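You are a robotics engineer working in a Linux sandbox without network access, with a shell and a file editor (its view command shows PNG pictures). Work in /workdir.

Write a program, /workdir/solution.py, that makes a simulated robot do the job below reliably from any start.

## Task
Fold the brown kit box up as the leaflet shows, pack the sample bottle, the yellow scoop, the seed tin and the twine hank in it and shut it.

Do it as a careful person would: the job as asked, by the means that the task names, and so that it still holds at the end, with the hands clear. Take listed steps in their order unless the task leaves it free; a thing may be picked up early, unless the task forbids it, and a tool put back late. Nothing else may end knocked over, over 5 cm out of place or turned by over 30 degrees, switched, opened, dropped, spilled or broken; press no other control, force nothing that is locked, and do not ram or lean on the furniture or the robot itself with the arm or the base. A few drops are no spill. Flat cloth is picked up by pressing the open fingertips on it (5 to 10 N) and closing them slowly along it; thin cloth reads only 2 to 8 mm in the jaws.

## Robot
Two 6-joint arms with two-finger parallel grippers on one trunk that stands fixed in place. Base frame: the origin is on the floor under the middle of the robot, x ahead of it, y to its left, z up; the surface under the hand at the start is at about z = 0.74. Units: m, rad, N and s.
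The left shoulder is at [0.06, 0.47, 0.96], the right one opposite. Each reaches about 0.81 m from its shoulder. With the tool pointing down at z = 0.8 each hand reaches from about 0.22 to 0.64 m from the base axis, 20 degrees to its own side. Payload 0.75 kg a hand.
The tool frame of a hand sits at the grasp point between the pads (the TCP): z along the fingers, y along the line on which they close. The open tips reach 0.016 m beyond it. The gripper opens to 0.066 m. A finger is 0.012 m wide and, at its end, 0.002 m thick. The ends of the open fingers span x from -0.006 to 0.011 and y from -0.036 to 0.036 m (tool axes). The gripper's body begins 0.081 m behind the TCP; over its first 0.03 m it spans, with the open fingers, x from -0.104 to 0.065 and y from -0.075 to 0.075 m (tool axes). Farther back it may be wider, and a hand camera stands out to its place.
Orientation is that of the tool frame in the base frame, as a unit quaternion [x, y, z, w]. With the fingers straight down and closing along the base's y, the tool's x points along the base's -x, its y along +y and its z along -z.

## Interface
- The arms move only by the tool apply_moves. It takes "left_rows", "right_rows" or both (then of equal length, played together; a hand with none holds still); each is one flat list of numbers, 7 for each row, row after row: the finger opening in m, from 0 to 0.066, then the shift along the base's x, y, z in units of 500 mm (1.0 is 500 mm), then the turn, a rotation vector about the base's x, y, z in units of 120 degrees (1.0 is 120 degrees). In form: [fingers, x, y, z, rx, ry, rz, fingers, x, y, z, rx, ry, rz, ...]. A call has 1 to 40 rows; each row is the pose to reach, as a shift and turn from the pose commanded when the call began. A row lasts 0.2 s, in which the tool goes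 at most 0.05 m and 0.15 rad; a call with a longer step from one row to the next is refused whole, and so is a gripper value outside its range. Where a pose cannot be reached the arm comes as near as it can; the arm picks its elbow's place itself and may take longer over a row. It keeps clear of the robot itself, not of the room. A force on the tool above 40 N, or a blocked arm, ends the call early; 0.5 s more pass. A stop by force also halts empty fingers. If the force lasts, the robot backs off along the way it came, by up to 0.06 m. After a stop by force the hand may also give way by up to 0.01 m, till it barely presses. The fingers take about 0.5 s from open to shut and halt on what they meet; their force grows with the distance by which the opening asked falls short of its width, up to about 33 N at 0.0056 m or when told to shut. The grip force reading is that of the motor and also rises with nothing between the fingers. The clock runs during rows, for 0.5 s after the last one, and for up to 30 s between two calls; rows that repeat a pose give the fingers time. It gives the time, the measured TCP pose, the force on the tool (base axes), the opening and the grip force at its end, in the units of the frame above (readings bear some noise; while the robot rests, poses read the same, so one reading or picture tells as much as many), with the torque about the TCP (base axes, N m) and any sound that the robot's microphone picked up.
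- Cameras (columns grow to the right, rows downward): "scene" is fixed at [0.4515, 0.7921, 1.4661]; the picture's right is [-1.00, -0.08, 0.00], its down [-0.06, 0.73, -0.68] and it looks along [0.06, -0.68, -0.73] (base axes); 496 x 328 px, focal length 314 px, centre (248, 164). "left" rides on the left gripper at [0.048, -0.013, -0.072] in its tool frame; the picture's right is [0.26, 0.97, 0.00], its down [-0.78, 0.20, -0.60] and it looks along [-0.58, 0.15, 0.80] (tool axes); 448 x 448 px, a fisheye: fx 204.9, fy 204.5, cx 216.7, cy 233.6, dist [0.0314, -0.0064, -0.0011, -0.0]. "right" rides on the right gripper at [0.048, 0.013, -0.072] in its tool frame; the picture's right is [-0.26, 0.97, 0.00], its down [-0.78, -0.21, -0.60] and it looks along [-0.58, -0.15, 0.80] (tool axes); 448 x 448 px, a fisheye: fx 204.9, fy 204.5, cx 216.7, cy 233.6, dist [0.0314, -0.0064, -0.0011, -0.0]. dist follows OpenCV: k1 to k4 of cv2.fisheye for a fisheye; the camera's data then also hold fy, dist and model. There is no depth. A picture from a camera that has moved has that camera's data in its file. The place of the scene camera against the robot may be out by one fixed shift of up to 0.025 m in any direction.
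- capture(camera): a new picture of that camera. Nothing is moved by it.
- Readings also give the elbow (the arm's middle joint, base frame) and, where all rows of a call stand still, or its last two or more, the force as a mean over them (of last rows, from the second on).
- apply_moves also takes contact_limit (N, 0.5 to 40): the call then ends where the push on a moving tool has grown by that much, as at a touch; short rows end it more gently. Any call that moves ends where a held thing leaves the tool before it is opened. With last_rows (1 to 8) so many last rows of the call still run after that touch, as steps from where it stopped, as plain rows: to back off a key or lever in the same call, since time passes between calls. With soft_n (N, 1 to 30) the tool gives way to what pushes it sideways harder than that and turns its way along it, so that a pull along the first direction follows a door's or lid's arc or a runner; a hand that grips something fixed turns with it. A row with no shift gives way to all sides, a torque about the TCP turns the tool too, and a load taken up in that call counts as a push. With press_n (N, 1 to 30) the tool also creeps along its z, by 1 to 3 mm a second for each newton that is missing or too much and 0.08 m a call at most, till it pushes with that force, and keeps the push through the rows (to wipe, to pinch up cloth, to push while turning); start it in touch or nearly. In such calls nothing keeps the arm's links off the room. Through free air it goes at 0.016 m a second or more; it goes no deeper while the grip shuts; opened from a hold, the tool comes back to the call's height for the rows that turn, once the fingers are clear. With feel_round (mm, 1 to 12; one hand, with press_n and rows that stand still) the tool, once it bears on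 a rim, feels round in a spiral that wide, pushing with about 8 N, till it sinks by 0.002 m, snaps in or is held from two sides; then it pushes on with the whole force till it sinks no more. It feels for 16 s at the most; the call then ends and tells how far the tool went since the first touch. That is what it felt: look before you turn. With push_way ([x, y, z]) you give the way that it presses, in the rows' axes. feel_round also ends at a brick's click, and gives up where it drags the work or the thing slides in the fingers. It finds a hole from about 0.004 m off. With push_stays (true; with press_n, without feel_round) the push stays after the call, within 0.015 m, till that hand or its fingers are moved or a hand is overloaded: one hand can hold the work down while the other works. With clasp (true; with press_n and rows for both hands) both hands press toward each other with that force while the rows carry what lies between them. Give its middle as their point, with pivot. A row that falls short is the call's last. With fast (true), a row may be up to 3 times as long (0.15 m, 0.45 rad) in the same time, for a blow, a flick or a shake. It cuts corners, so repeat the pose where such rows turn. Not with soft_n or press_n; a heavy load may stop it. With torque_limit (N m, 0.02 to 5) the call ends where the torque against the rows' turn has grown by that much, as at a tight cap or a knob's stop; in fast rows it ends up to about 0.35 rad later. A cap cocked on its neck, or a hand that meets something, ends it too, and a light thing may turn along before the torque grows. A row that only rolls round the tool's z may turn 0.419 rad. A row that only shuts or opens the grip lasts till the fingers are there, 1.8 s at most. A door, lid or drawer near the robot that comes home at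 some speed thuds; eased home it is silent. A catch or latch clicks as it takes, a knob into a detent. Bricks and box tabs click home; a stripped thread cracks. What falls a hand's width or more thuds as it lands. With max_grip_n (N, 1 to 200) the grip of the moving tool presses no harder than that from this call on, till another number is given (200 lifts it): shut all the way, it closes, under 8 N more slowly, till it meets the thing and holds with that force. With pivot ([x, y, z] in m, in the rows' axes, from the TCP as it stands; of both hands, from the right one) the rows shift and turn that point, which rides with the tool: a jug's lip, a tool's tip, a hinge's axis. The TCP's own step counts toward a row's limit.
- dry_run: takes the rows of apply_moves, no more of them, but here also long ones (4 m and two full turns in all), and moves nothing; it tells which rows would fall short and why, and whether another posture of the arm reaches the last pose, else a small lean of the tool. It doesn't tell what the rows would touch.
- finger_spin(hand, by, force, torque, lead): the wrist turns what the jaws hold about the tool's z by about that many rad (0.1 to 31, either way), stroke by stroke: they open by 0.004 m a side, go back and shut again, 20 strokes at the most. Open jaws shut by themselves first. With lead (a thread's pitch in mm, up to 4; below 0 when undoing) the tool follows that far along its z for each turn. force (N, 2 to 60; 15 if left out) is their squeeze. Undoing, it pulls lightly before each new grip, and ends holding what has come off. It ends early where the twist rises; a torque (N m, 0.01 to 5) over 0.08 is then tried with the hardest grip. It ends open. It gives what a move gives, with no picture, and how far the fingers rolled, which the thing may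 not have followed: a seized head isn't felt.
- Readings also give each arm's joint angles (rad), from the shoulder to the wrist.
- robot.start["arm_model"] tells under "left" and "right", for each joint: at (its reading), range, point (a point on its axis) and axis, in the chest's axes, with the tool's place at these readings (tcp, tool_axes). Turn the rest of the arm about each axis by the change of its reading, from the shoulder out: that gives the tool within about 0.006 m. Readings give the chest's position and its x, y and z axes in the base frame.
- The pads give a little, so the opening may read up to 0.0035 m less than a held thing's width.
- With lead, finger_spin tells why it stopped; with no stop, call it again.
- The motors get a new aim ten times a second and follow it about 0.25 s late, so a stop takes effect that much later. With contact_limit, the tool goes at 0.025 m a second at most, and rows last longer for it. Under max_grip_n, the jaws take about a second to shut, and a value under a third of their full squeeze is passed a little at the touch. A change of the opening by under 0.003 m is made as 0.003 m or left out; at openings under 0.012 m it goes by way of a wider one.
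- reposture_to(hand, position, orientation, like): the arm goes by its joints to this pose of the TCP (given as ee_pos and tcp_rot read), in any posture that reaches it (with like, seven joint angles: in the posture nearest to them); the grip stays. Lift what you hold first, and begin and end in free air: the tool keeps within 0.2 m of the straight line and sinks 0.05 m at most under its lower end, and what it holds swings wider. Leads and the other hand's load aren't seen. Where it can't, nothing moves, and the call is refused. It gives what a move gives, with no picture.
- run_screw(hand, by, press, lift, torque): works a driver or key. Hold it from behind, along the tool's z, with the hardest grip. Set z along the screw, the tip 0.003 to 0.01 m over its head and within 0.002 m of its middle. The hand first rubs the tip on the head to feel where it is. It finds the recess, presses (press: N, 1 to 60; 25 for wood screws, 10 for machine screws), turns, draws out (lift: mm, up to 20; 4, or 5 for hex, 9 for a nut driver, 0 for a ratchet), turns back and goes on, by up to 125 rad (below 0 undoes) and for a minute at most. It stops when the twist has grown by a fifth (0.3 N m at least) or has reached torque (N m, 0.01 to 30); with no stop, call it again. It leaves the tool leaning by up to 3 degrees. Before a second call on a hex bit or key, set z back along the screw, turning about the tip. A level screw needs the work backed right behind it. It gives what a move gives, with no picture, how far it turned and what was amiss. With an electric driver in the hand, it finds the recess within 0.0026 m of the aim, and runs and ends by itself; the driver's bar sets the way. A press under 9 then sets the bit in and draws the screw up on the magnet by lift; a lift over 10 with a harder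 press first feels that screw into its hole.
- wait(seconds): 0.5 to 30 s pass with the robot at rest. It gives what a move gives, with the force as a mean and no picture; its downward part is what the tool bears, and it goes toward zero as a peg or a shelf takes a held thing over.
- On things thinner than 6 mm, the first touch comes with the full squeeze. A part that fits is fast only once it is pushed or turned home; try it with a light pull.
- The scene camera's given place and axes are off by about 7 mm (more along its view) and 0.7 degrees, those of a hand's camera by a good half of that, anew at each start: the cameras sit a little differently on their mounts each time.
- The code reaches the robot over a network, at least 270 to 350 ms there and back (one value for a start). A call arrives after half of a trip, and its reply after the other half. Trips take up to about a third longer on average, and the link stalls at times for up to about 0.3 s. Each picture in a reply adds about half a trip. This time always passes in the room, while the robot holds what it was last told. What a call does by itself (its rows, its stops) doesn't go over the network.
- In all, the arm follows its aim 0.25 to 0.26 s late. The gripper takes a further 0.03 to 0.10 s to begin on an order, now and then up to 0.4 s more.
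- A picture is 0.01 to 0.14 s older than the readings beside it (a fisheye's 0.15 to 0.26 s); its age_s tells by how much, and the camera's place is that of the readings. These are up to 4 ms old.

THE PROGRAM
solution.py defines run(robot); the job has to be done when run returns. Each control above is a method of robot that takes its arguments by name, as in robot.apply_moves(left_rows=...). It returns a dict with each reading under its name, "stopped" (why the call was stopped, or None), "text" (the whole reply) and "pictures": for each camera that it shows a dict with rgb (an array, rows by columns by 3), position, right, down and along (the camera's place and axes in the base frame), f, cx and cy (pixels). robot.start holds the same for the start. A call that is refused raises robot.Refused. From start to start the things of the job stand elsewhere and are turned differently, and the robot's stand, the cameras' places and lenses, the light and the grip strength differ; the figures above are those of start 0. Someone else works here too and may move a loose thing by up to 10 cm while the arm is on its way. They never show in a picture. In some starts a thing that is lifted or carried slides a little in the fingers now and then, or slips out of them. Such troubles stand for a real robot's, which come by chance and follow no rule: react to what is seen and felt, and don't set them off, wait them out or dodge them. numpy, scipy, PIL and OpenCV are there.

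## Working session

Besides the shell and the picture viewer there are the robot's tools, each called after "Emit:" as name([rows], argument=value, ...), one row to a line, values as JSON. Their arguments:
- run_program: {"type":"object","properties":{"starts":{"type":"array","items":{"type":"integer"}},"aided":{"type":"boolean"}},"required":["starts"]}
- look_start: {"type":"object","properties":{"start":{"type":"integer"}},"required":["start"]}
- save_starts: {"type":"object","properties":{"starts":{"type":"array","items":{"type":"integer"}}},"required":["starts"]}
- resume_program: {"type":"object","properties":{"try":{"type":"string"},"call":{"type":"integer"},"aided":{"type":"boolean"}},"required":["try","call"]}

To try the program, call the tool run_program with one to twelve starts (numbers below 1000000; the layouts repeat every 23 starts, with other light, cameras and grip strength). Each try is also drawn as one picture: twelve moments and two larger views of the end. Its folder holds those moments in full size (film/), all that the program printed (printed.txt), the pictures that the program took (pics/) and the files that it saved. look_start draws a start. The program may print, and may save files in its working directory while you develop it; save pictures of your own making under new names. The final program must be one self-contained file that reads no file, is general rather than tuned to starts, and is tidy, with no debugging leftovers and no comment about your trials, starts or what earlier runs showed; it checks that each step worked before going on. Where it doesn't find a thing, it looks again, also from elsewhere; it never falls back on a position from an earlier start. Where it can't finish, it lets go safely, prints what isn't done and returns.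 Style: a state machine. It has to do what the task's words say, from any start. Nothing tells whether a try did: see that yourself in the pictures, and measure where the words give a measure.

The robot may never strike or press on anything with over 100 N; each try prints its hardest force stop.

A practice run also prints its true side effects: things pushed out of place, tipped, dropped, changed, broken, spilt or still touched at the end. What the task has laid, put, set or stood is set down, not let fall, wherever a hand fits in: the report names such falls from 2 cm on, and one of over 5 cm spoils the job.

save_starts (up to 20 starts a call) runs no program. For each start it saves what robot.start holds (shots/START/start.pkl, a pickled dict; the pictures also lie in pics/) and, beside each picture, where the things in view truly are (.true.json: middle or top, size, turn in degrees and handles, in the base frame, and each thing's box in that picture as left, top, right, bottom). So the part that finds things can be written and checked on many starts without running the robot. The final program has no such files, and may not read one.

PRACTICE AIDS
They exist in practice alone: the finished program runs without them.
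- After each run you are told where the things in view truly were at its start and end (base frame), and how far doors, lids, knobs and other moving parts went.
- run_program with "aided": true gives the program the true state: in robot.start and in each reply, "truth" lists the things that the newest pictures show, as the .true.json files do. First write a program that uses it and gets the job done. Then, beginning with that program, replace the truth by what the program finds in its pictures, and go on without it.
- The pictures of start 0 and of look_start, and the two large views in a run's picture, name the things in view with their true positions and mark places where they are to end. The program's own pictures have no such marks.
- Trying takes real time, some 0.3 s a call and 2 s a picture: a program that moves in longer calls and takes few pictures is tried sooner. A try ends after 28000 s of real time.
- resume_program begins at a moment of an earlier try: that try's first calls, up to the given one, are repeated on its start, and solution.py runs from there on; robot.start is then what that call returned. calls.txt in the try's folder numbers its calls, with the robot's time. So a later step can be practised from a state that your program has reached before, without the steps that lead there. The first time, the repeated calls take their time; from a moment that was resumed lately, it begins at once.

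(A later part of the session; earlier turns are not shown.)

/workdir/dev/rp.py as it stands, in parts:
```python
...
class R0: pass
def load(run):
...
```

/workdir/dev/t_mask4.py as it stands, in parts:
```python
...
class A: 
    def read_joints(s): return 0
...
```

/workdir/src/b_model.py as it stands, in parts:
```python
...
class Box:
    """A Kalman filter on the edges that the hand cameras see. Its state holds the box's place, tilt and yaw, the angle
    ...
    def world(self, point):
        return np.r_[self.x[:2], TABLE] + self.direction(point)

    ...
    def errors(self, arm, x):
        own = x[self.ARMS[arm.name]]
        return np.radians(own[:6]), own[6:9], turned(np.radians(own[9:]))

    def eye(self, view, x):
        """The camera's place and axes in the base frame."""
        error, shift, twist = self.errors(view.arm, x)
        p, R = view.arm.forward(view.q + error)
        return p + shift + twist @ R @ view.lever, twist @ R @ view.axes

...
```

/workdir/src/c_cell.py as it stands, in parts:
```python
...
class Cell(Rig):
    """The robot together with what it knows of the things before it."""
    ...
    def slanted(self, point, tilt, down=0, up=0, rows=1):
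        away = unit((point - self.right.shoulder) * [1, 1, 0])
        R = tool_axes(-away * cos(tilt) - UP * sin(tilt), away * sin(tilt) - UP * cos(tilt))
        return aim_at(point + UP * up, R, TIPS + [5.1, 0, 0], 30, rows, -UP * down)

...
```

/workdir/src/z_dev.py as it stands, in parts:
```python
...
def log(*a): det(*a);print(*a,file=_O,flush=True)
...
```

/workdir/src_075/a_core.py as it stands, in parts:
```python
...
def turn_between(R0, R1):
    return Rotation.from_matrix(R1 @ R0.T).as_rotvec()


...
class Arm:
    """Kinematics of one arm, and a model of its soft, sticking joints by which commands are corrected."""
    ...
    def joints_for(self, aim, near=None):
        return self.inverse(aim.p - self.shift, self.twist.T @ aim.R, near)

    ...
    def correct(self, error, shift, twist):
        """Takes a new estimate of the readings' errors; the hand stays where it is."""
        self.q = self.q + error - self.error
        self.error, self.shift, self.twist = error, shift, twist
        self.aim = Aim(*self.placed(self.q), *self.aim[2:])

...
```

```bash
cd /workdir && cat src/g_job.py
```

```text
# ------------------------------------------------------------------------------------------------ the job
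class Job:
    """A state machine. Each state looks whether its step is done; if so it names the next state, else it works at the
    step once more and names itself. After trouble the hands are freed, the box is found again and the state goes on."""
    PATIENCE = 22

    def __init__(self, robot):
        self.cell = Cell(robot)
        self.box, self.packer = self.cell.box, Packer(self.cell)
        self.visits, self.tries = Counter(), Counter()
        self.clicks_before_roll = 0

    def lacking(self, names, limits):
        """Those of these creases that are not bent far enough; less is asked of one that has been worked more often."""
        return [name for name in names if self.box[name] < limits[min(self.tries[name], len(limits) - 1)]]

    def turn_ears(self, ears):
        """Works on the first ear that is not in yet, and tells whether there was one."""
        out = self.lacking(ears, (79, 79, 79, 70))
        if out:
            self.cell.hold_down(BY_FLAP)
            self.tries[out[0]] += 1
            turn_ear(self.cell, out[0])
        return bool(out)

    def find_things(self):
        """find the blank and the goods board"""
        cell = self.cell
        cell.right.reposture(Aim(np.array([330, -310.0, 970]), DOWNWARD))
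        cell.left.reposture(Aim(np.array([400, 260.0, 950]), about_z(-0.4) @ DOWNWARD))
        cell.look(cell.left, search=ANYWHERE)
        cell.board = find_board(cell)
        return self.raise_sides

    def raise_sides(self):
        """fold both sides up"""
        low = self.lacking(SIDES, (180, 86, 85, 82, 78))
        if not low:
            return self.turn_front_ears
        name = arrange(self.cell, [name for name in low if self.box[name] > 8] or low)
        if self.box[name] < FOLDS[name].keep:
            Pinch(self.cell, name).fold_up()
        else:
            self.tries[name] += 1
            Pinch(self.cell, name).press_flat(156 + 3 * self.tries[name], 25 + 3 * self.tries[name])
        return self.raise_sides

    def turn_front_ears(self):
        """fold the front ears in"""
        return self.turn_front_ears if self.turn_ears(FRONT_EARS) else self.raise_front

    def raise_front(self):
        """fold the front wall up"""
        if self.box['front'] >= FOLDS['front'].keep:
            return self.roll_over
        self.cell.hold_down(BY_FLAP)
        curled = bend(self.box, 'inner')
        if self.box['front'] > 10 or self.tries['curl'] and curled > 62 - 8 * self.tries['curl']:
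            Pinch(self.cell, 'front').fold_up()
        elif curled < FOLDS['inner'].keep:
            Pinch(self.cell, 'inner').fold_up()
        else:
            Pinch(self.cell, 'inner').curl()
            self.tries['curl'] += 1
        return self.raise_front

    def roll_over(self):
        """roll the inner wall over the ears till its tabs click"""
        cell, box = self.cell, self.box
        if box['front'] > 76:
            if cell.clicks > self.clicks_before_roll or self.tries['ridge'] > 2:
                box.lock(LOCKED)
                return self.turn_back_ears
            self.tries['ridge'] += 1
            press_ridge(cell)
        elif box['front'] < FOLDS['front'].keep - 4:
            return self.raise_front
        else:
            cell.hold_down(BY_FLAP)
            self.clicks_before_roll = cell.clicks
            RollOver(cell).roll()
        return self.roll_over

    def turn_back_ears(self):
        """fold the back ears in"""
        return self.turn_back_ears if self.turn_ears(BACK_EARS) else self.raise_wings

    def raise_wings(self):
        """fold the lid's wings up"""
        self.cell.let_go()
        low = self.lacking(WINGS, (85, 85, 84, 83, 82, 80, 78))
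        if not low:
            return self.raise_flap
        name = arrange(self.cell, [name for name in low if self.box[name] > 8] or low)
        self.tries[name] += 1
        Pinch(self.cell, name).fold_up()
        return self.raise_wings

    def raise_flap(self):
        """fold the lid's flap up"""
        if self.box['flap'] >= FOLDS['flap'].keep:
            return self.raise_back
        self.cell.hold_down(BY_RIDGE)
        Pinch(self.cell, 'flap').fold_up()
        return self.raise_flap

    def raise_back(self):
        """fold the back wall up"""
        if self.box['back'] >= 24:
            self.cell.let_go()
            return self.pack
        self.cell.hold_down(BY_RIDGE)
        raise_back(self.cell)
        return self.raise_back

    def pack(self):
        """pack the goods"""
        if len(self.packer.packed) == len(GOODS) and self.packer.all_in():
            return self.shut_lid
        self.packer.move_one()
        return self.pack

    def shut_lid(self):
        """shut the lid"""
        if slope(self.box) < 7:
            return None
        if slope(self.box) > 45:
            self.cell.hold_down(BY_RIDGE)
        Shutting(self.cell).shut()
        return self.shut_lid

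    def recover(self, trouble):
        """Frees the hands, and tells whether the box is found again."""
        cell = self.cell
        for _ in range(3):
            try:
                cell.rise(cell.left)
                if isinstance(trouble, Lost) or not cell.pin:
                    cell.park(cell.right)
                cell.survey()
                return True
            except Trouble as again:
                trouble = again
        return False

    def run(self):
        state, hopeful = self.find_things, True
        while state and hopeful:
            self.visits[state.__name__] += 1
            try:
                state = state()
            except Trouble as trouble:
                hopeful = self.recover(trouble)
            hopeful &= max(self.visits.values()) < self.PATIENCE
        if state:
            print(f'Not done: could not {state.__doc__}, nor what follows it.')
        for arm in (self.cell.left, self.cell.right):
            try:
                self.cell.park(arm)
            except Trouble:
                print(f'The {arm.name} hand could not be parked.')


def run(robot):
    Job(robot).run()
```

```bash
cd /workdir && cat src/a_core.py; ls runs | tail -30
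```

```text
"""Folds the kit box as its leaflet shows, packs the four goods in it and shuts the lid.

The left hand folds while the right one holds the card down. Both hand cameras follow a jointed model of the box, and
every state of the job looks at its result before it hands over to the next.
Lengths are in mm and forces in N; creases, tilts and yaws are in degrees, joints in rad.
"""
import math
import re
from collections import Counter, namedtuple
from contextlib import suppress
from functools import cached_property
from itertools import product

import cv2
import numpy as np
from scipy.ndimage import gaussian_filter, map_coordinates
from scipy.optimize import least_squares
from scipy.spatial.transform import Rotation

TABLE = 740.0
UP = np.array([0.0, 0.0, 1.0])
DOWNWARD = np.diag([-1.0, 1.0, -1.0])
TIPS = np.array([4.7, 0.0, 16.0])  # midway between the fingertips, in the tool's axes
OPEN = 66.0
FULL_GRIP = 200
PP = {}


class Trouble(Exception):
    """A step could not be carried through: the hands are freed, and it is taken up again."""


class Stopped(Trouble):
    """The robot ended a move early."""


class Lost(Trouble):
    """The picture does not agree with the model of the box."""


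# ------------------------------------------------------------------------------------------------ geometry
def sin(degrees):
    return math.sin(math.radians(degrees))


def cos(degrees):
    return math.cos(math.radians(degrees))


def heading(degrees):
    return np.array([cos(degrees), sin(degrees)])


def bearing(v):
    return math.degrees(math.atan2(v[1], v[0]))


def wrap(degrees):
    return (degrees + 180) % 360 - 180


def spin(degrees):
    return np.exp(1j * np.radians(degrees))


def unit(v):
    return v / np.maximum(np.linalg.norm(v, axis=-1, keepdims=True), 1e-12)


def cross(a, b):
    return np.array([a[1] * b[2] - a[2] * b[1], a[2] * b[0] - a[0] * b[2], a[0] * b[1] - a[1] * b[0]])


def about_y(a):
    c, s = math.cos(a), math.sin(a)
    return np.array([[c, 0, s], [0, 1, 0], [-s, 0, c]])


def about_z(a):
    c, s = math.cos(a), math.sin(a)
    return np.array([[c, -s, 0], [s, c, 0], [0, 0, 1]])


def turned(vector):
    return cv2.Rodrigues(np.asarray(vector, float))[0]


def turn_between(R0, R1):
    return Rotation.from_matrix(R1 @ R0.T).as_rotvec()


def tool_axes(x, z):
    return np.array([x, cross(z, x), z]).T


# ------------------------------------------------------------------------------------------------ the arms
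Aim = namedtuple('Aim', 'p R grip rows load', defaults=(None, None, None, 1, None))
Aim.__doc__ = """A pose of the TCP to reach in at least so many rows, with the opening and the wrench to exert there."""
HOLD = Aim(rows=2)


def aim_at(point, R, on=TIPS, grip=None, rows=1, push=(0, 0, 0), through=None):
    """Brings the tool's point `on` to `point`; the push acts through that point, or through another of the tool."""
    lever = R @ (on if through is None else through)
    return Aim(point - R @ on, R, grip, rows, np.r_[push, cross(lever, push)])


class Arm:
    """Kinematics of one arm, and a model of its soft, sticking joints by which commands are corrected."""
    LOW = np.array([-3.054, -1.815, 0.035, -3.054, -1.832, -3.054])
    HIGH = np.array([3.054, 1.2217, 3.106, 3.054, 2.199, 3.054])
    STIFFNESS = np.array([162, 200, 305, 67, 165, 13]) * 1e3
    PLAY = np.array([2.8, 18.6, 7, 2.7, 3.7, 3]) / 1e3
    ELBOW, FOREARM, HAND = np.array([59.6, 0, 300]), 300, 199.7

    def __init__(self, rig, name):
        self.rig, self.name = rig, name
        self.side = 1 if name == 'right' else -1
        self.shoulder = np.array([60, -470.0 * self.side, 960])
        self.error = np.zeros(6)  # what the joints truly stand at, beyond their readings
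        self.shift, self.twist = np.zeros(3), np.eye(3)  # and where the hand then still lies off
        self.offset = np.zeros(6)  # what the joints miss their aim by
        self.resync(self.gap)

    def forward(self, q):
        upper = about_z(self.side * q[0]) @ about_y(q[1])
        fore = upper @ about_y(q[2])
        R = fore @ about_z(self.side * q[3]) @ about_y(q[4]) @ about_z(self.side * q[5])
        return self.shoulder + upper @ self.ELBOW + fore[:, 2] * self.FOREARM + R[:, 2] * self.HAND, R

    def inverse(self, p, R, near=None):
        wrist = p - self.HAND * R[:, 2] - self.shoulder
        pan, r = math.atan2(wrist[1], wrist[0]), math.hypot(wrist[0], wrist[1])
        span, upper = math.hypot(r, wrist[2]), math.hypot(*self.ELBOW)
        c = (upper ** 2 + span ** 2 - self.FOREARM ** 2) / (2 * upper * span)
        if abs(c) > 1:
            return None
        lift = math.atan2(r, wrist[2]) - math.acos(c)
        pitch = math.atan2(r - upper * math.sin(lift), wrist[2] - upper * math.cos(lift))
        lift -= math.atan2(self.ELBOW[0], self.ELBOW[2])
        M = (about_z(pan) @ about_y(pitch)).T @ R
        q = np.array([self.side * pan, lift, pitch - lift, self.side * math.atan2(M[1, 2], M[0, 2]),
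                      math.acos(min(1, max(-1, M[2, 2]))), self.side * math.atan2(M[2, 1], -M[2, 0])])
        if near is None:
            return q
        flipped = q * [1, 1, 1, 1, -1, 1] + [0, 0, 0, math.pi, 0, math.pi]
        return min((near + (c - near + math.pi) % math.tau - math.pi for c in (q, flipped)),
                   key=lambda c: abs(c - near).sum())

    def jacobian(self, q):
        upper = about_z(self.side * q[0]) @ about_y(q[1])
        fore = upper @ about_y(q[2])
        wrist = fore @ about_z(self.side * q[3])
        z = (wrist @ about_y(q[4]))[:, 2]
        hand = z * self.HAND
        from_elbow = hand + fore[:, 2] * self.FOREARM
        whole = from_elbow + upper @ self.ELBOW
        axes = np.array([UP * self.side, upper[:, 1], upper[:, 1], self.side * fore[:, 2], wrist[:, 1], self.side * z])
        return np.r_[np.cross(axes, [whole, whole, from_elbow, hand, hand, hand]).T, axes.T]

    def sag(self, q):
        upper, fore = math.sin(q[1]), math.sin(q[1] + q[2])
        return -2 * self.jacobian(q)[2] / self.STIFFNESS + [0, 0.017 * upper + 0.0133 * fore, 0.004 * fore, 0, 0, 0]

    def joints_for(self, aim, near=None):
        return self.inverse(aim.p - self.shift, self.twist.T @ aim.R, near)

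    def margin(self, aims):
        """How far, in rad, the arm keeps from its limits and from a straight wrist or elbow along these aims."""
        q, least = None, 9
        for aim in aims:
            q = self.joints_for(aim, q)
            if q is None:
                return -9
            least = min(least, (self.HIGH - q).min(), (q - self.LOW).min(), q[4] - 0.22, q[2] - 0.76)
        return least

    def easiest(self, choices, path):
        """The choice whose path the arm can follow with the least turning."""
        def effort(choice):
            q = self.joints_for(path(choice)[0])
            return abs(q - self.q).max() + 0.7 * abs(q[5])
        choices = [choice for choice in choices if self.margin(path(choice)) > 0.05]
        if not choices:
            raise Trouble(f'out of the {self.name} hand\'s reach')
        return min(choices, key=effort)

    def reading(self, name):
        return np.array(self.rig.reply[f'{self.name}_{name}'], float)

    @property
    def gap(self):
        return float(self.reading('gripper_width')) * 1000

    @property
    def squeeze(self):
        return float(self.reading('grasp_force'))

    def read_joints(self):
        q = self.reading('joint angles')[[0, 1, 3, 4, 5, 6]]
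        return self.inverse(self.reading('ee_pos') * 1000, self.forward(q)[1], q)

    def placed(self, q):
        p, R = self.forward(q)
        return p + self.shift, self.twist @ R

    def pose(self):
        return self.placed(self.read_joints() + self.error)

    def fingertips(self):
        p, R = self.pose()
        return [p + R @ (TIPS + [0, sign * self.gap / 2, 0]) for sign in (-1, 1)]

    @property
    def force(self):
        return self.reading('contact_force')

    def correct(self, error, shift, twist):
        """Takes a new estimate of the readings' errors; the hand stays where it is."""
        self.q = self.q + error - self.error
        self.error, self.shift, self.twist = error, shift, twist
        self.aim = Aim(*self.placed(self.q), *self.aim[2:])

    def displace(self, shift):
        """Moves the standing aim to where a hand that is held fast really is."""
        self.aim = self.aim._replace(p=self.aim.p + shift)
        self.q = self.solve([self.aim])[0]

    def resync(self, grip):
        """Works out the standing command after a stop, which leaves the hand barely pressing."""
        q = self.read_joints()
        self.command = self.forward(q - self.sag(q))
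        self.q, self.aim = q + self.error, Aim(*self.pose(), grip, 1, np.zeros(6))
        self.sliding, self.unsure = np.zeros(6), True

    def steps(self, aims, speed, turn):
        """Cuts a path into one aim for each row."""
        last, rows = self.aim, []
        for aim in aims:
            p, R = last.p if aim.p is None else aim.p, last.R if aim.R is None else aim.R
            grip = last.grip if aim.grip is None else min(max(aim.grip, 0), OPEN)
            load = aim.load if aim.load is not None else last.load * (aim.p is None)
            swing = turn_between(last.R, R)
            count = math.ceil(max(np.linalg.norm(p - last.p) / speed, np.linalg.norm(swing) / turn, aim.rows) - 1e-6)
            for f in np.arange(1, count + 1) / count:
                rows.append(Aim(last.p + (p - last.p) * f, turned(swing * f) @ last.R,
                                last.grip + (grip - last.grip) * f, 1, last.load + (load - last.load) * f))
            last = rows[-1]
        return rows

    def solve(self, steps):
        q, path = self.q, []
        for step in steps:
            q = self.joints_for(step, q)
            if q is None or (q > self.HIGH).any() or (q < self.LOW).any() or abs(q[4]) < 0.18:
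                raise Trouble(f'out of the {self.name} hand\'s reach')
            path.append(q)
        return path

    def commands(self, steps, path):
        """The poses to command so that the joints, with their sag, friction and load, come to rest on the path."""
        out = []
        for step, q in zip(steps, path):
            if np.linalg.norm(step.load[:3]) > 1:
                self.sliding = np.clip((q - self.q) / 0.0006 + [0, 0.3 * (step.load[2] < -12), 0, 0, 0, 0], -1, 1)
            else:
                self.sliding = np.clip(self.sliding + (q - self.q) / 0.002, -1, 1)
            self.q, self.aim = q, step
            lead = self.PLAY * self.sliding + self.jacobian(q).T @ step.load / self.STIFFNESS
            out.append((*self.forward(q - self.error - self.offset - self.sag(q) + lead), step.grip))
        return out

    def go(self, *aims, **options):
        self.rig.move({self: aims}, **options)

    def reposture(self, aim):
        """Goes to a pose by the joints, after which the standing command is known exactly."""
        q = self.joints_for(aim)
        if q is None:
            raise Trouble(f'out of the {self.name} hand\'s reach')
        p, R = self.forward(q - self.error - self.sag(q))
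        self.rig.call('reposture_to', hand=self.name, position=(p / 1000).tolist(),
                      orientation=Rotation.from_matrix(R).as_quat().tolist(), like=np.insert(q, 2, 0).tolist())
        self.command, self.q, self.aim = (p, R), q, Aim(aim.p, aim.R, self.aim.grip, 1, np.zeros(6))
        self.sliding, self.offset, self.unsure = np.zeros(6), np.zeros(6), False

    def travel(self, aim, height):
        """Rises to the height at least, swings over by the joints and comes down on the aim."""
        start, end = (Aim(np.r_[a.p[:2], max(height, a.p[2])], a.R, grip) for a, grip in ((self.aim, None), (aim, aim.grip)))
        q0, q1 = self.joints_for(start, self.q), self.joints_for(end)
        if q0 is None or q1 is None:
            raise Trouble(f'out of the {self.name} hand\'s reach')
        way = [start]
        if self.unsure:
            self.go(start, speed=45)
            self.reposture(end)
            way, start, q0 = [], end, q1
        for f in np.linspace(0, 1, int(abs(q1 - q0).max() / 0.3) + 2)[1:]:
            p, R = self.placed(q0 + (q1 - q0) * f)
            way.append(Aim(np.r_[p[:2], start.p[2] + (end.p[2] - start.p[2]) * f], R, aim.grip))
        self.go(*way, Aim(aim.p, aim.R, aim.grip), HOLD, speed=45, turn=0.14)
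        self.offset += 0.35 * (self.read_joints() + self.error - self.q) - 0.15 * self.offset


class Rig:
    """The robot: plays paths on one arm or both, and keeps the last reply."""

    def __init__(self, robot):
        self.robot, self.reply = robot, robot.start
        self.left, self.right = Arm(self, 'left'), Arm(self, 'right')
        self.pin = None  # the aim with which the right hand holds the card down
        self.clicks = 0

    def call(self, tool, **arguments):
        try:
            self.reply = getattr(self.robot, tool)(**arguments)
        except self.robot.Refused as refusal:
            for arm in (self.left, self.right):
                arm.resync(arm.aim.grip)
            raise Trouble(f'refused: {refusal}') from None
        self.clicks += sum(line.count('click') for line in self.reply['text'].splitlines() if 'heard' in line)

    @staticmethod
    def within_limits(starts, commands):
        """Adds rows wherever one of the arms would have to take too long a step."""
        rows = {arm: [] for arm in commands}
        for ends in zip(*commands.values()):
            moves = [(a[0], a[1], b[0] - a[0], turn_between(a[1], b[1]), b[2]) for a, b in zip(starts, ends)]
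            count = math.ceil(max(max(np.linalg.norm(m[2]) / 48, np.linalg.norm(m[3]) / 0.145, 1) for m in moves))
            for arm, (p, R, shift, swing, grip) in zip(rows, moves):
                rows[arm] += [(p + shift * f, turned(swing * f) @ R, grip) for f in np.arange(1, count + 1) / count]
            starts = ends
        return rows

    def send(self, rows, options):
        """Plays as many of the rows as one call takes, and tells how many those were."""
        count = min(40, len(next(iter(rows.values()))))
        flat = {}
        for arm, own in rows.items():
            p0, R0 = arm.command
            flat[arm] = np.array([np.r_[grip / 1000, (p - p0) / 500, turn_between(R0, R) / math.radians(120)]
                                  for p, R, grip in own[:count]])
            count = min([count, *np.flatnonzero(np.linalg.norm(flat[arm][:, 4:], axis=1) > 1.24)])
            flat[arm][:, 0] = flat[arm][:, 0].clip(0, OPEN / 1000)
        self.call('apply_moves', **{f'{arm.name}_rows': flat[arm][:count].ravel().tolist() for arm in rows}, **options)
        for arm, own in rows.items():
            arm.command = own[count - 1][:2]
        return count

    def move(self, paths, speed=24, turn=0.11, grip_n=None):
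        """Plays a path of aims on each arm given; speed and turn are the most for one row."""
        steps = {arm: arm.steps(aims, speed, turn) for arm, aims in paths.items()}
        longest = max(map(len, steps.values()))
        steps = {arm: own + own[-1:] * (longest - len(own)) for arm, own in steps.items()}
        joints = {arm: arm.solve(own) for arm, own in steps.items()}
        rows = {arm: arm.commands(own, joints[arm]) for arm, own in steps.items()}
        options = {} if grip_n is None else {'max_grip_n': float(grip_n)}
        while len(next(iter(rows.values()))):
            rows = self.within_limits([arm.command for arm in rows], rows)
            done = self.send(rows, options)
            if why := self.reply['stopped']:
                row = re.search(r'stopped in row (\d+)', self.reply['text'])
                slipped = row and 'held thing' in self.reply['text']
                for arm, own in rows.items():
                    planned = arm.q, arm.aim
                    arm.resync(arm.gap)
                    if slipped:
                        arm.q, arm.aim = planned
                self.press_again(paths)
                if not slipped:
                    raise Stopped(why)
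                done = max(1, min(int(row.group(1)), len(own) - 1))
            rows = {arm: own[done:] for arm, own in rows.items()}

    def press_again(self, moved):
        """A stop also takes the push off the hand that stood still."""
        pin, self.pin = self.pin, None
        for arm in (self.left, self.right):
            if arm not in moved:
                arm.resync(arm.aim.grip)
        if pin and self.right not in moved:
            self.right.go(pin._replace(rows=3), HOLD)
            self.pin = pin
070_start0
071_start10
071_start3
072_start23
072_start24
072_start25
072_start27
072_start28
072_start33
072_start42
073_start27
074_start46
074_start47
074_start48
074_start49
074_start50
074_start51
074_start52
074_start53
075_start54
075_start55
075_start56
075_start57
075_start58
075_start59
075_start60
075_start61
076_start53
077_start54
078_start55
```

```bash
cd /workdir && cat runs/075_start56/out.txt | head -60; grep -n "pin\|hold" runs/075_start56/det.txt | head -20; cat dev/lay.py | head -30; ls shots | head -40
```

```text
layout 10
drag  c5 t9+11 
fold_up left side psi118 r395 c10 t20+67 ls=69 
press_flat left side psi118 r396 c45 t88+26 ls=84 lfe=-32 lbe=-32 
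  ! stopped in row 2 (left hand): the force on the tool passed its limit at 55 N (the readings
press_flat left side psi119 r395 c59 t114+30 ls=93 lfe=-40(+4) lbe=-40 
carry  c75 t143+14 
fold_up right side psi90 r439 c82 t158+65 rs=72 
  ! stopped in row 2 (left hand): the force on the tool passed its limit at 52 N (the readings
press_flat right side psi90 r436 c116 t223+26 rs=90 rfe=-40 rbe=-40 
carry  c130 t249+16 
hold_down  c130 t249+22 TROUBLE out of the right hand's reach
RECOVER out of the right hand's reach
survey  c145 t279+4 
turn_ear right front ear c151 t291+23 rfe=87 
turn_ear left front ear c158 t314+25 lfe=87 
fold_up inner psi58 r413 c165 t339+32 T=10(+6) I=13(-9) 
curl inner c182 t370+30 T=46(+5) 
fold_up front psi63 r394 c193 t401+36 F=42 
roll  c210 t437+31 F=89 T=79 I=100 rfe=90(+5) lfe=90(-4) 
  ! heard: click, click
press_ridge  c227 t468+10 
turn_ear right back ear c232 t478+28 rbe=87 
turn_ear left back ear c240 t506+25 lbe=86 
carry  c250 t537+15 
fold_up right wing psi86 r487 c255 t552+51 rw=92 
carry  c279 t603+12 
fold_up left wing psi88 r476 c284 t614+50 lw=88 
carry  c308 t664+14 
fold_up flap psi86 r345 c319 t691+45 flap=43 
raise_back  c342 t737+20 L=10(-8) 
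put yellow scoop l(0,0,0) c366 t809+12 B=33(+6) ttle:28,-144,19,6 coop:35,29,12,-2  tin:27,-229,19,6 hank:137,-218,19,6
put sample bottle l(0,0,0) c379 t833+12 ttle:-34,-19,12,-1 coop:35,29,12,-2  tin:27,-229,19,6 hank:137,-218,19,6
put seed tin l(0,0,0) c392 t859+13 ttle:-31,-28,12,2 coop:35,28,12,-2  tin:-46,29,12,1 hank:143,-221,19,7
RECOVER the twine hank is not where a hand can take it
survey  c413 t907+4 
RECOVER the twine hank is not in the jaws
survey  c442 t988+3 
RECOVER the twine hank is not where a hand can take it
survey  c466 t1052+4 
RECOVER the twine hank is not in the jaws
survey  c483 t1094+3 
RECOVER the twine hank is not where a hand can take it
survey  c498 t1129+3 
RECOVER the twine hank is not where a hand can take it
survey  c515 t1166+3 
put twine hank l(25,180,0) c531 t1208+17 ttle:-32,-27,12,2 coop:35,28,12,-1  tin:-46,28,12,1 hank:42,-18,12,0
push_over  c549 t1244+18 T=87 I=92 L=60(+4) 
land  c556 t1262+4 B=31(+60) L=64 flap=50 
back_up  c558 t1266+11 B=91 L=64 rbe=90(-5) lbe=90(-5) flap=50 
tuck  c563 t1278+22 B=86(+4) L=84(-4) flap=95(+16) 
press  c576 t1300+15 B=87(+8) L=95(-12) flap=85(+11) 
end t1327 F=89 T=87 I=92 B=87 L=95 rs=90 rfe=90 rbe=89 ls=90 lfe=90 lbe=89 lw=88 rw=91 flap=85 ttle:-32,-26,12,2 coop:36,30,12,-1  tin:-46,31,12,0 hank:44,-17,12,0
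144:   c138 hold_down r -229,731,211 -202,672,211 e0 F5/2 g66.0/66/0 
145:   c141 hold_down r -16,245,48 15,247,48 e2 F14/5 g30.4/30/0 
146: #32 hold_down  422,423,156 d-1,2,0 t0 0.1s
147:   c142 hold_down r -20,249,50 10,248,51 e2 F14/5 g30.4/30/0 
148:hold_down  c130 t249+22 TROUBLE out of the right hand's reach
155:   c149 hold_down r -16,244,54 15,246,54 e8 F8/4 g30.4/30/0 
156: #34 hold_down  422,424,156 d-1,3,0 t0 0.1s
157:   c151 hold_down r -14,246,7 17,248,7 e2 F16/9 g30.4/30/0 
158:hold_down  c147 t283+8 
329:   c317 hold_down r 46,-64,94 18,-54,94 e5 F6/5 g30.4/30/0 
330: #75 hold_down  350,226,-6 d4,2,1 t0 0.1s
331:   c319 hold_down r 43,-65,49 15,-54,49 e2 F26/21 g30.4/30/0 
332:hold_down  c308 t664+27 
574:   c547 hold_down r 46,-64,96 17,-55,96 e7 F6/4 g30.4/30/0 
575: #147 hold_down  353,229,-8 d4,2,1 t0 flap=43(-9) 0.1s
576:   c549 hold_down r 45,-67,49 16,-57,49 e2 F22/21 g30.4/30/0 T85 I94
577:hold_down  c543 t1228+15 
LAY={0: [(573, -21), (574, -127), (488, -13), (489, -123)], 1: [(506, -90), (445, -178), (441, -35), (378, -125)], 2: [(531, -285), (424, -291), (534, -199), (425, -206)], 3: [(431, -17), (534, 12), (446, -101), (552, -71)], 4: [(368, -15), (472, 9), (379, -100), (486, -75)], 5: [(439, -102), (545, -114), (421, -185), (530, -198)], 6: [(425, -279), (432, -173), (510, -293), (517, -183)], 7: [(478, -252), (371, -257), (482, -166), (372, -172)], 8: [(558, -217), (514, -314), (484, -174), (438, -274)], 9: [(399, -105), (364, -206), (322, -69), (286, -173)], 10: [(358, 79), (464, 76), (347, -6), (457, -8)], 11: [(522, -63), (418, -87), (511, 21), (404, -3)], 12: [(359, -277), (321, -177), (442, -255), (403, -152)], 13: [(485, 26), (591, 17), (469, -58), (578, -67)], 14: [(356, -16), (463, -23), (342, -100), (451, -108)], 15: [(427, -404), (321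, -396), (442, -320), (333, -311)], 16: [(349, -150), (454, -164), (329, -233), (437, -248)], 17: [(611, -46), (576, -147), (534, -11), (498, -115)], 18: [(531, -333), (488, -236), (612, -306), (567, -205)], 19: [(491, -206), (586, -159), (521, -286), (620, -237)], 20: [(447, -121), (510, -207), (373, -164), (438, -253)], 21: [(475, -239), (373, -207), (508, -161), (404, -128)], 22: [(441, -113), (492, -207), (362, -146), (415, -243)]}

def layout():
    return min(LAY,key=lambda k:sum(abs(complex(*TRUE[n]['centre'][:2])*1000-complex(*p)) for n,p in zip(GOODS,LAY[k]) if n in TRUE))
_LAST={}
def _more():
    now=truth();ch=[f'{short(k)}{a:.0f}' for k,a in now.items() if abs(a-_LAST.get(k,0))>1.5];_LAST.update({k:a for k,a in now.items() if abs(a-_LAST.get(k,0))>1.5})
    b=TRUE.get('brown kit box')
    if b:
        c=complex(*b['centre'][:2])*1000;d=(c-_LAST.get('c',c))/spin(b['yaw']);_LAST['c']=c
        if abs(d)>2.5: ch.append(f'mv{d.real:.0f},{d.imag:.0f}')
    return ' '.join(ch)
OPT['more']=_more
0
1
10
11
12
13
14
15
16
17
18
19
2
20
21
22
3
4
5
6
7
8
9
```

```bash
cd /workdir && cat dev/rp.py | head -30; grep -n "^14[0-9]\|^15[01]" runs/075_start56/calls.txt | cut -c1-200; python - <<'E'
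import pickle
L=pickle.load(open('runs/075_start56/log.pkl','rb'))
print(type(L),len(L))
r=L[141] if isinstance(L,list) else None
print(type(r), r.keys() if isinstance(r,dict) else [type(x) for x in r])
E
```

```text
# replay helpers for logs of the src/ program
import pickle,glob,sys,os,numpy as np
G={'__name__':'rp'}
for f in sorted(glob.glob('/workdir/src/[a-g]_*.py')): exec(compile(open(f).read(),f,'exec'),G)
globals().update({k:v for k,v in G.items() if not k.startswith('__')})
np.set_printoptions(precision=1,suppress=True,linewidth=200)
TR={'front':'front wall','top':'wall top','inner':'inner wall','back':'back wall','lid':'lid','flap':'lid flap',**{n:n.replace('wing','lid wing') for n in PANELS if ' ' in n}}
def short(k): return ''.join(w[0] for w in k.split()) if ' ' in k else {'front':'F','top':'T','inner':'I','back':'B','lid':'L'}.get(k,k)
class R0: pass
def load(run):
    L=pickle.load(open(f'/workdir/runs/{run}/log.pkl','rb'));T={};last=None
    for rec in L:
        if rec['pic']['rgb'].ndim<3: rec['pic']['rgb']=np.ascontiguousarray(cv2.imdecode(rec['pic']['rgb'],1)[...,::-1])
        now={t['name'].replace('brown kit box ',''):t for t in rec['truth'] or []};T.update(now);rec['T']=dict(T);rec['fresh']=set(now)
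        b=now.get('brown kit box');rec['box']=None
        if b: rec['box']=(b['centre'][0]*1000,b['centre'][1]*1000,b['yaw'],b.get('tilt',0))
        elif 'inside top' in now:
            t=now['inside top'];y=np.radians(t['yaw']);rec['box']=(t['centre'][0]*1000+1.5*np.sin(y),t['centre'][1]*1000-1.5*np.cos(y),t['yaw'],t.get('tilt',0))
        rec['box']=last=rec['box'] or last
        rec['ang']={k:T[w]['now'] for k,w in TR.items() if w in T}
    return L
def view_of(rec):
    rig=R0();rig.reply=rec['last'];arm=Arm(rig,rec['cam']);v=View(arm,rec['pic']);v.lever=v.lever+rec['mount'];return v
def true_x(rec,x):
    x=x.copy();x[:2]=rec['box'][:2];x[2:5]=TABLE,0,0;x[5]+=wrap(rec['box'][2]-x[5])
    for k,a in rec['ang'].items(): x[6+NUMBER[k]]=a
    return x
def draw(v,box,x,scale=2,colour=(0,255,0),im=None):
    if im is None: im=cv2.resize(v.rgb[...,::-1],None,fx=scale,fy=scale,interpolation=cv2.INTER_CUBIC)
    rows,px,n,kind=box.edges(v,x)
140:140 269.0 s reposture_to
141:141 270.7 s apply_moves
142:142 271.0 s capture
143:143 273.8 s apply_moves
144:144 276.2 s apply_moves
145:145 278.7 s reposture_to
146:146 283.0 s apply_moves
147:147 283.3 s capture
148:148 286.1 s reposture_to
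149:149 287.8 s apply_moves
150:150 288.1 s capture
151:151 290.8 s apply_moves
<class 'list'> 161
<class 'dict'> dict_keys(['cam', 'pic', 'last', 'truth', 'tag', 'mount', 'n', 'x0', 'P0', 'doubts', 'search', 'rocking', 'count', 'seen', 'x'])
```

```bash
cd /workdir/dev && python - <<'E'
from rp import *
L=load('075_start56')
for i,rec in enumerate(L):
    if rec['cam']=='right' and 'hold' in str(rec['tag']):
        rig=R0();rig.reply=rec['last'];arm=Arm(rig,'right');b=Box();b.x=rec['x'].copy()
        e=b.errors(arm,b.x);arm.correct(*e)
        c=R0();c.right=arm
        print(i,rec['n'],np.round(arm.read_joints(),2).tolist(),np.round(e[0],3).tolist(),e[1],np.degrees(turn_between(np.eye(3),e[2])))
        for tilt in (38,42,46):
            if rec['n']<200:
                print('   ',tilt,[None if (q:=arm.joints_for(Cell.slanted(c,b.world((0,250,3)),tilt,up=u))) is None else np.round(q,2).tolist() for u in (40,0)])
E
```

```text
32 142 [1.2, 1.12, 0.71, -0.0, 0.65, 0.0] [-0.018, -0.002, -0.001, 0.043, -0.004, 0.03] [ 0.  -0.2  0. ] [ 0.1  0.1 -0.1]
    38 [[1.2, 1.14, 0.66, -0.0, 0.67, -0.0], [1.2, 1.22, 0.64, -0.0, 0.61, -0.0]]
    42 [[1.2, 1.09, 0.81, -0.0, 0.51, -0.0], [1.2, 1.17, 0.79, -0.0, 0.45, -0.0]]
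    46 [[1.2, 1.05, 0.92, -0.0, 0.37, -0.0], [1.2, 1.13, 0.9, -0.0, 0.31, -0.0]]
34 150 [1.22, 1.13, 0.67, -0.04, 0.67, -0.03] [-0.017, -0.001, -0.001, 0.044, -0.005, 0.032] [-0.  -0.1 -0.1] [ 0.   0.1 -0.1]
    38 [[1.2, 1.14, 0.67, -0.0, 0.67, -0.0], [1.2, 1.22, 0.65, -0.0, 0.61, -0.0]]
    42 [[1.2, 1.09, 0.81, -0.0, 0.51, -0.0], [1.2, 1.17, 0.79, -0.0, 0.45, -0.0]]
    46 [[1.2, 1.05, 0.92, -0.0, 0.37, -0.0], [1.2, 1.13, 0.9, -0.0, 0.31, 0.0]]
75 318 [1.13, 0.92, 1.01, -0.05, 0.46, -0.03] [-0.024, -0.002, 0.002, 0.055, -0.012, 0.018] [-0.1 -0.9  0.3] [0.4 0.  0.1]
147 548 [1.13, 0.95, 0.94, -0.06, 0.5, -0.01] [-0.024, -0.002, 0.003, 0.055, -0.015, 0.016] [-0.1 -0.8  0.1] [ 0.4 -0.   0.1]
```

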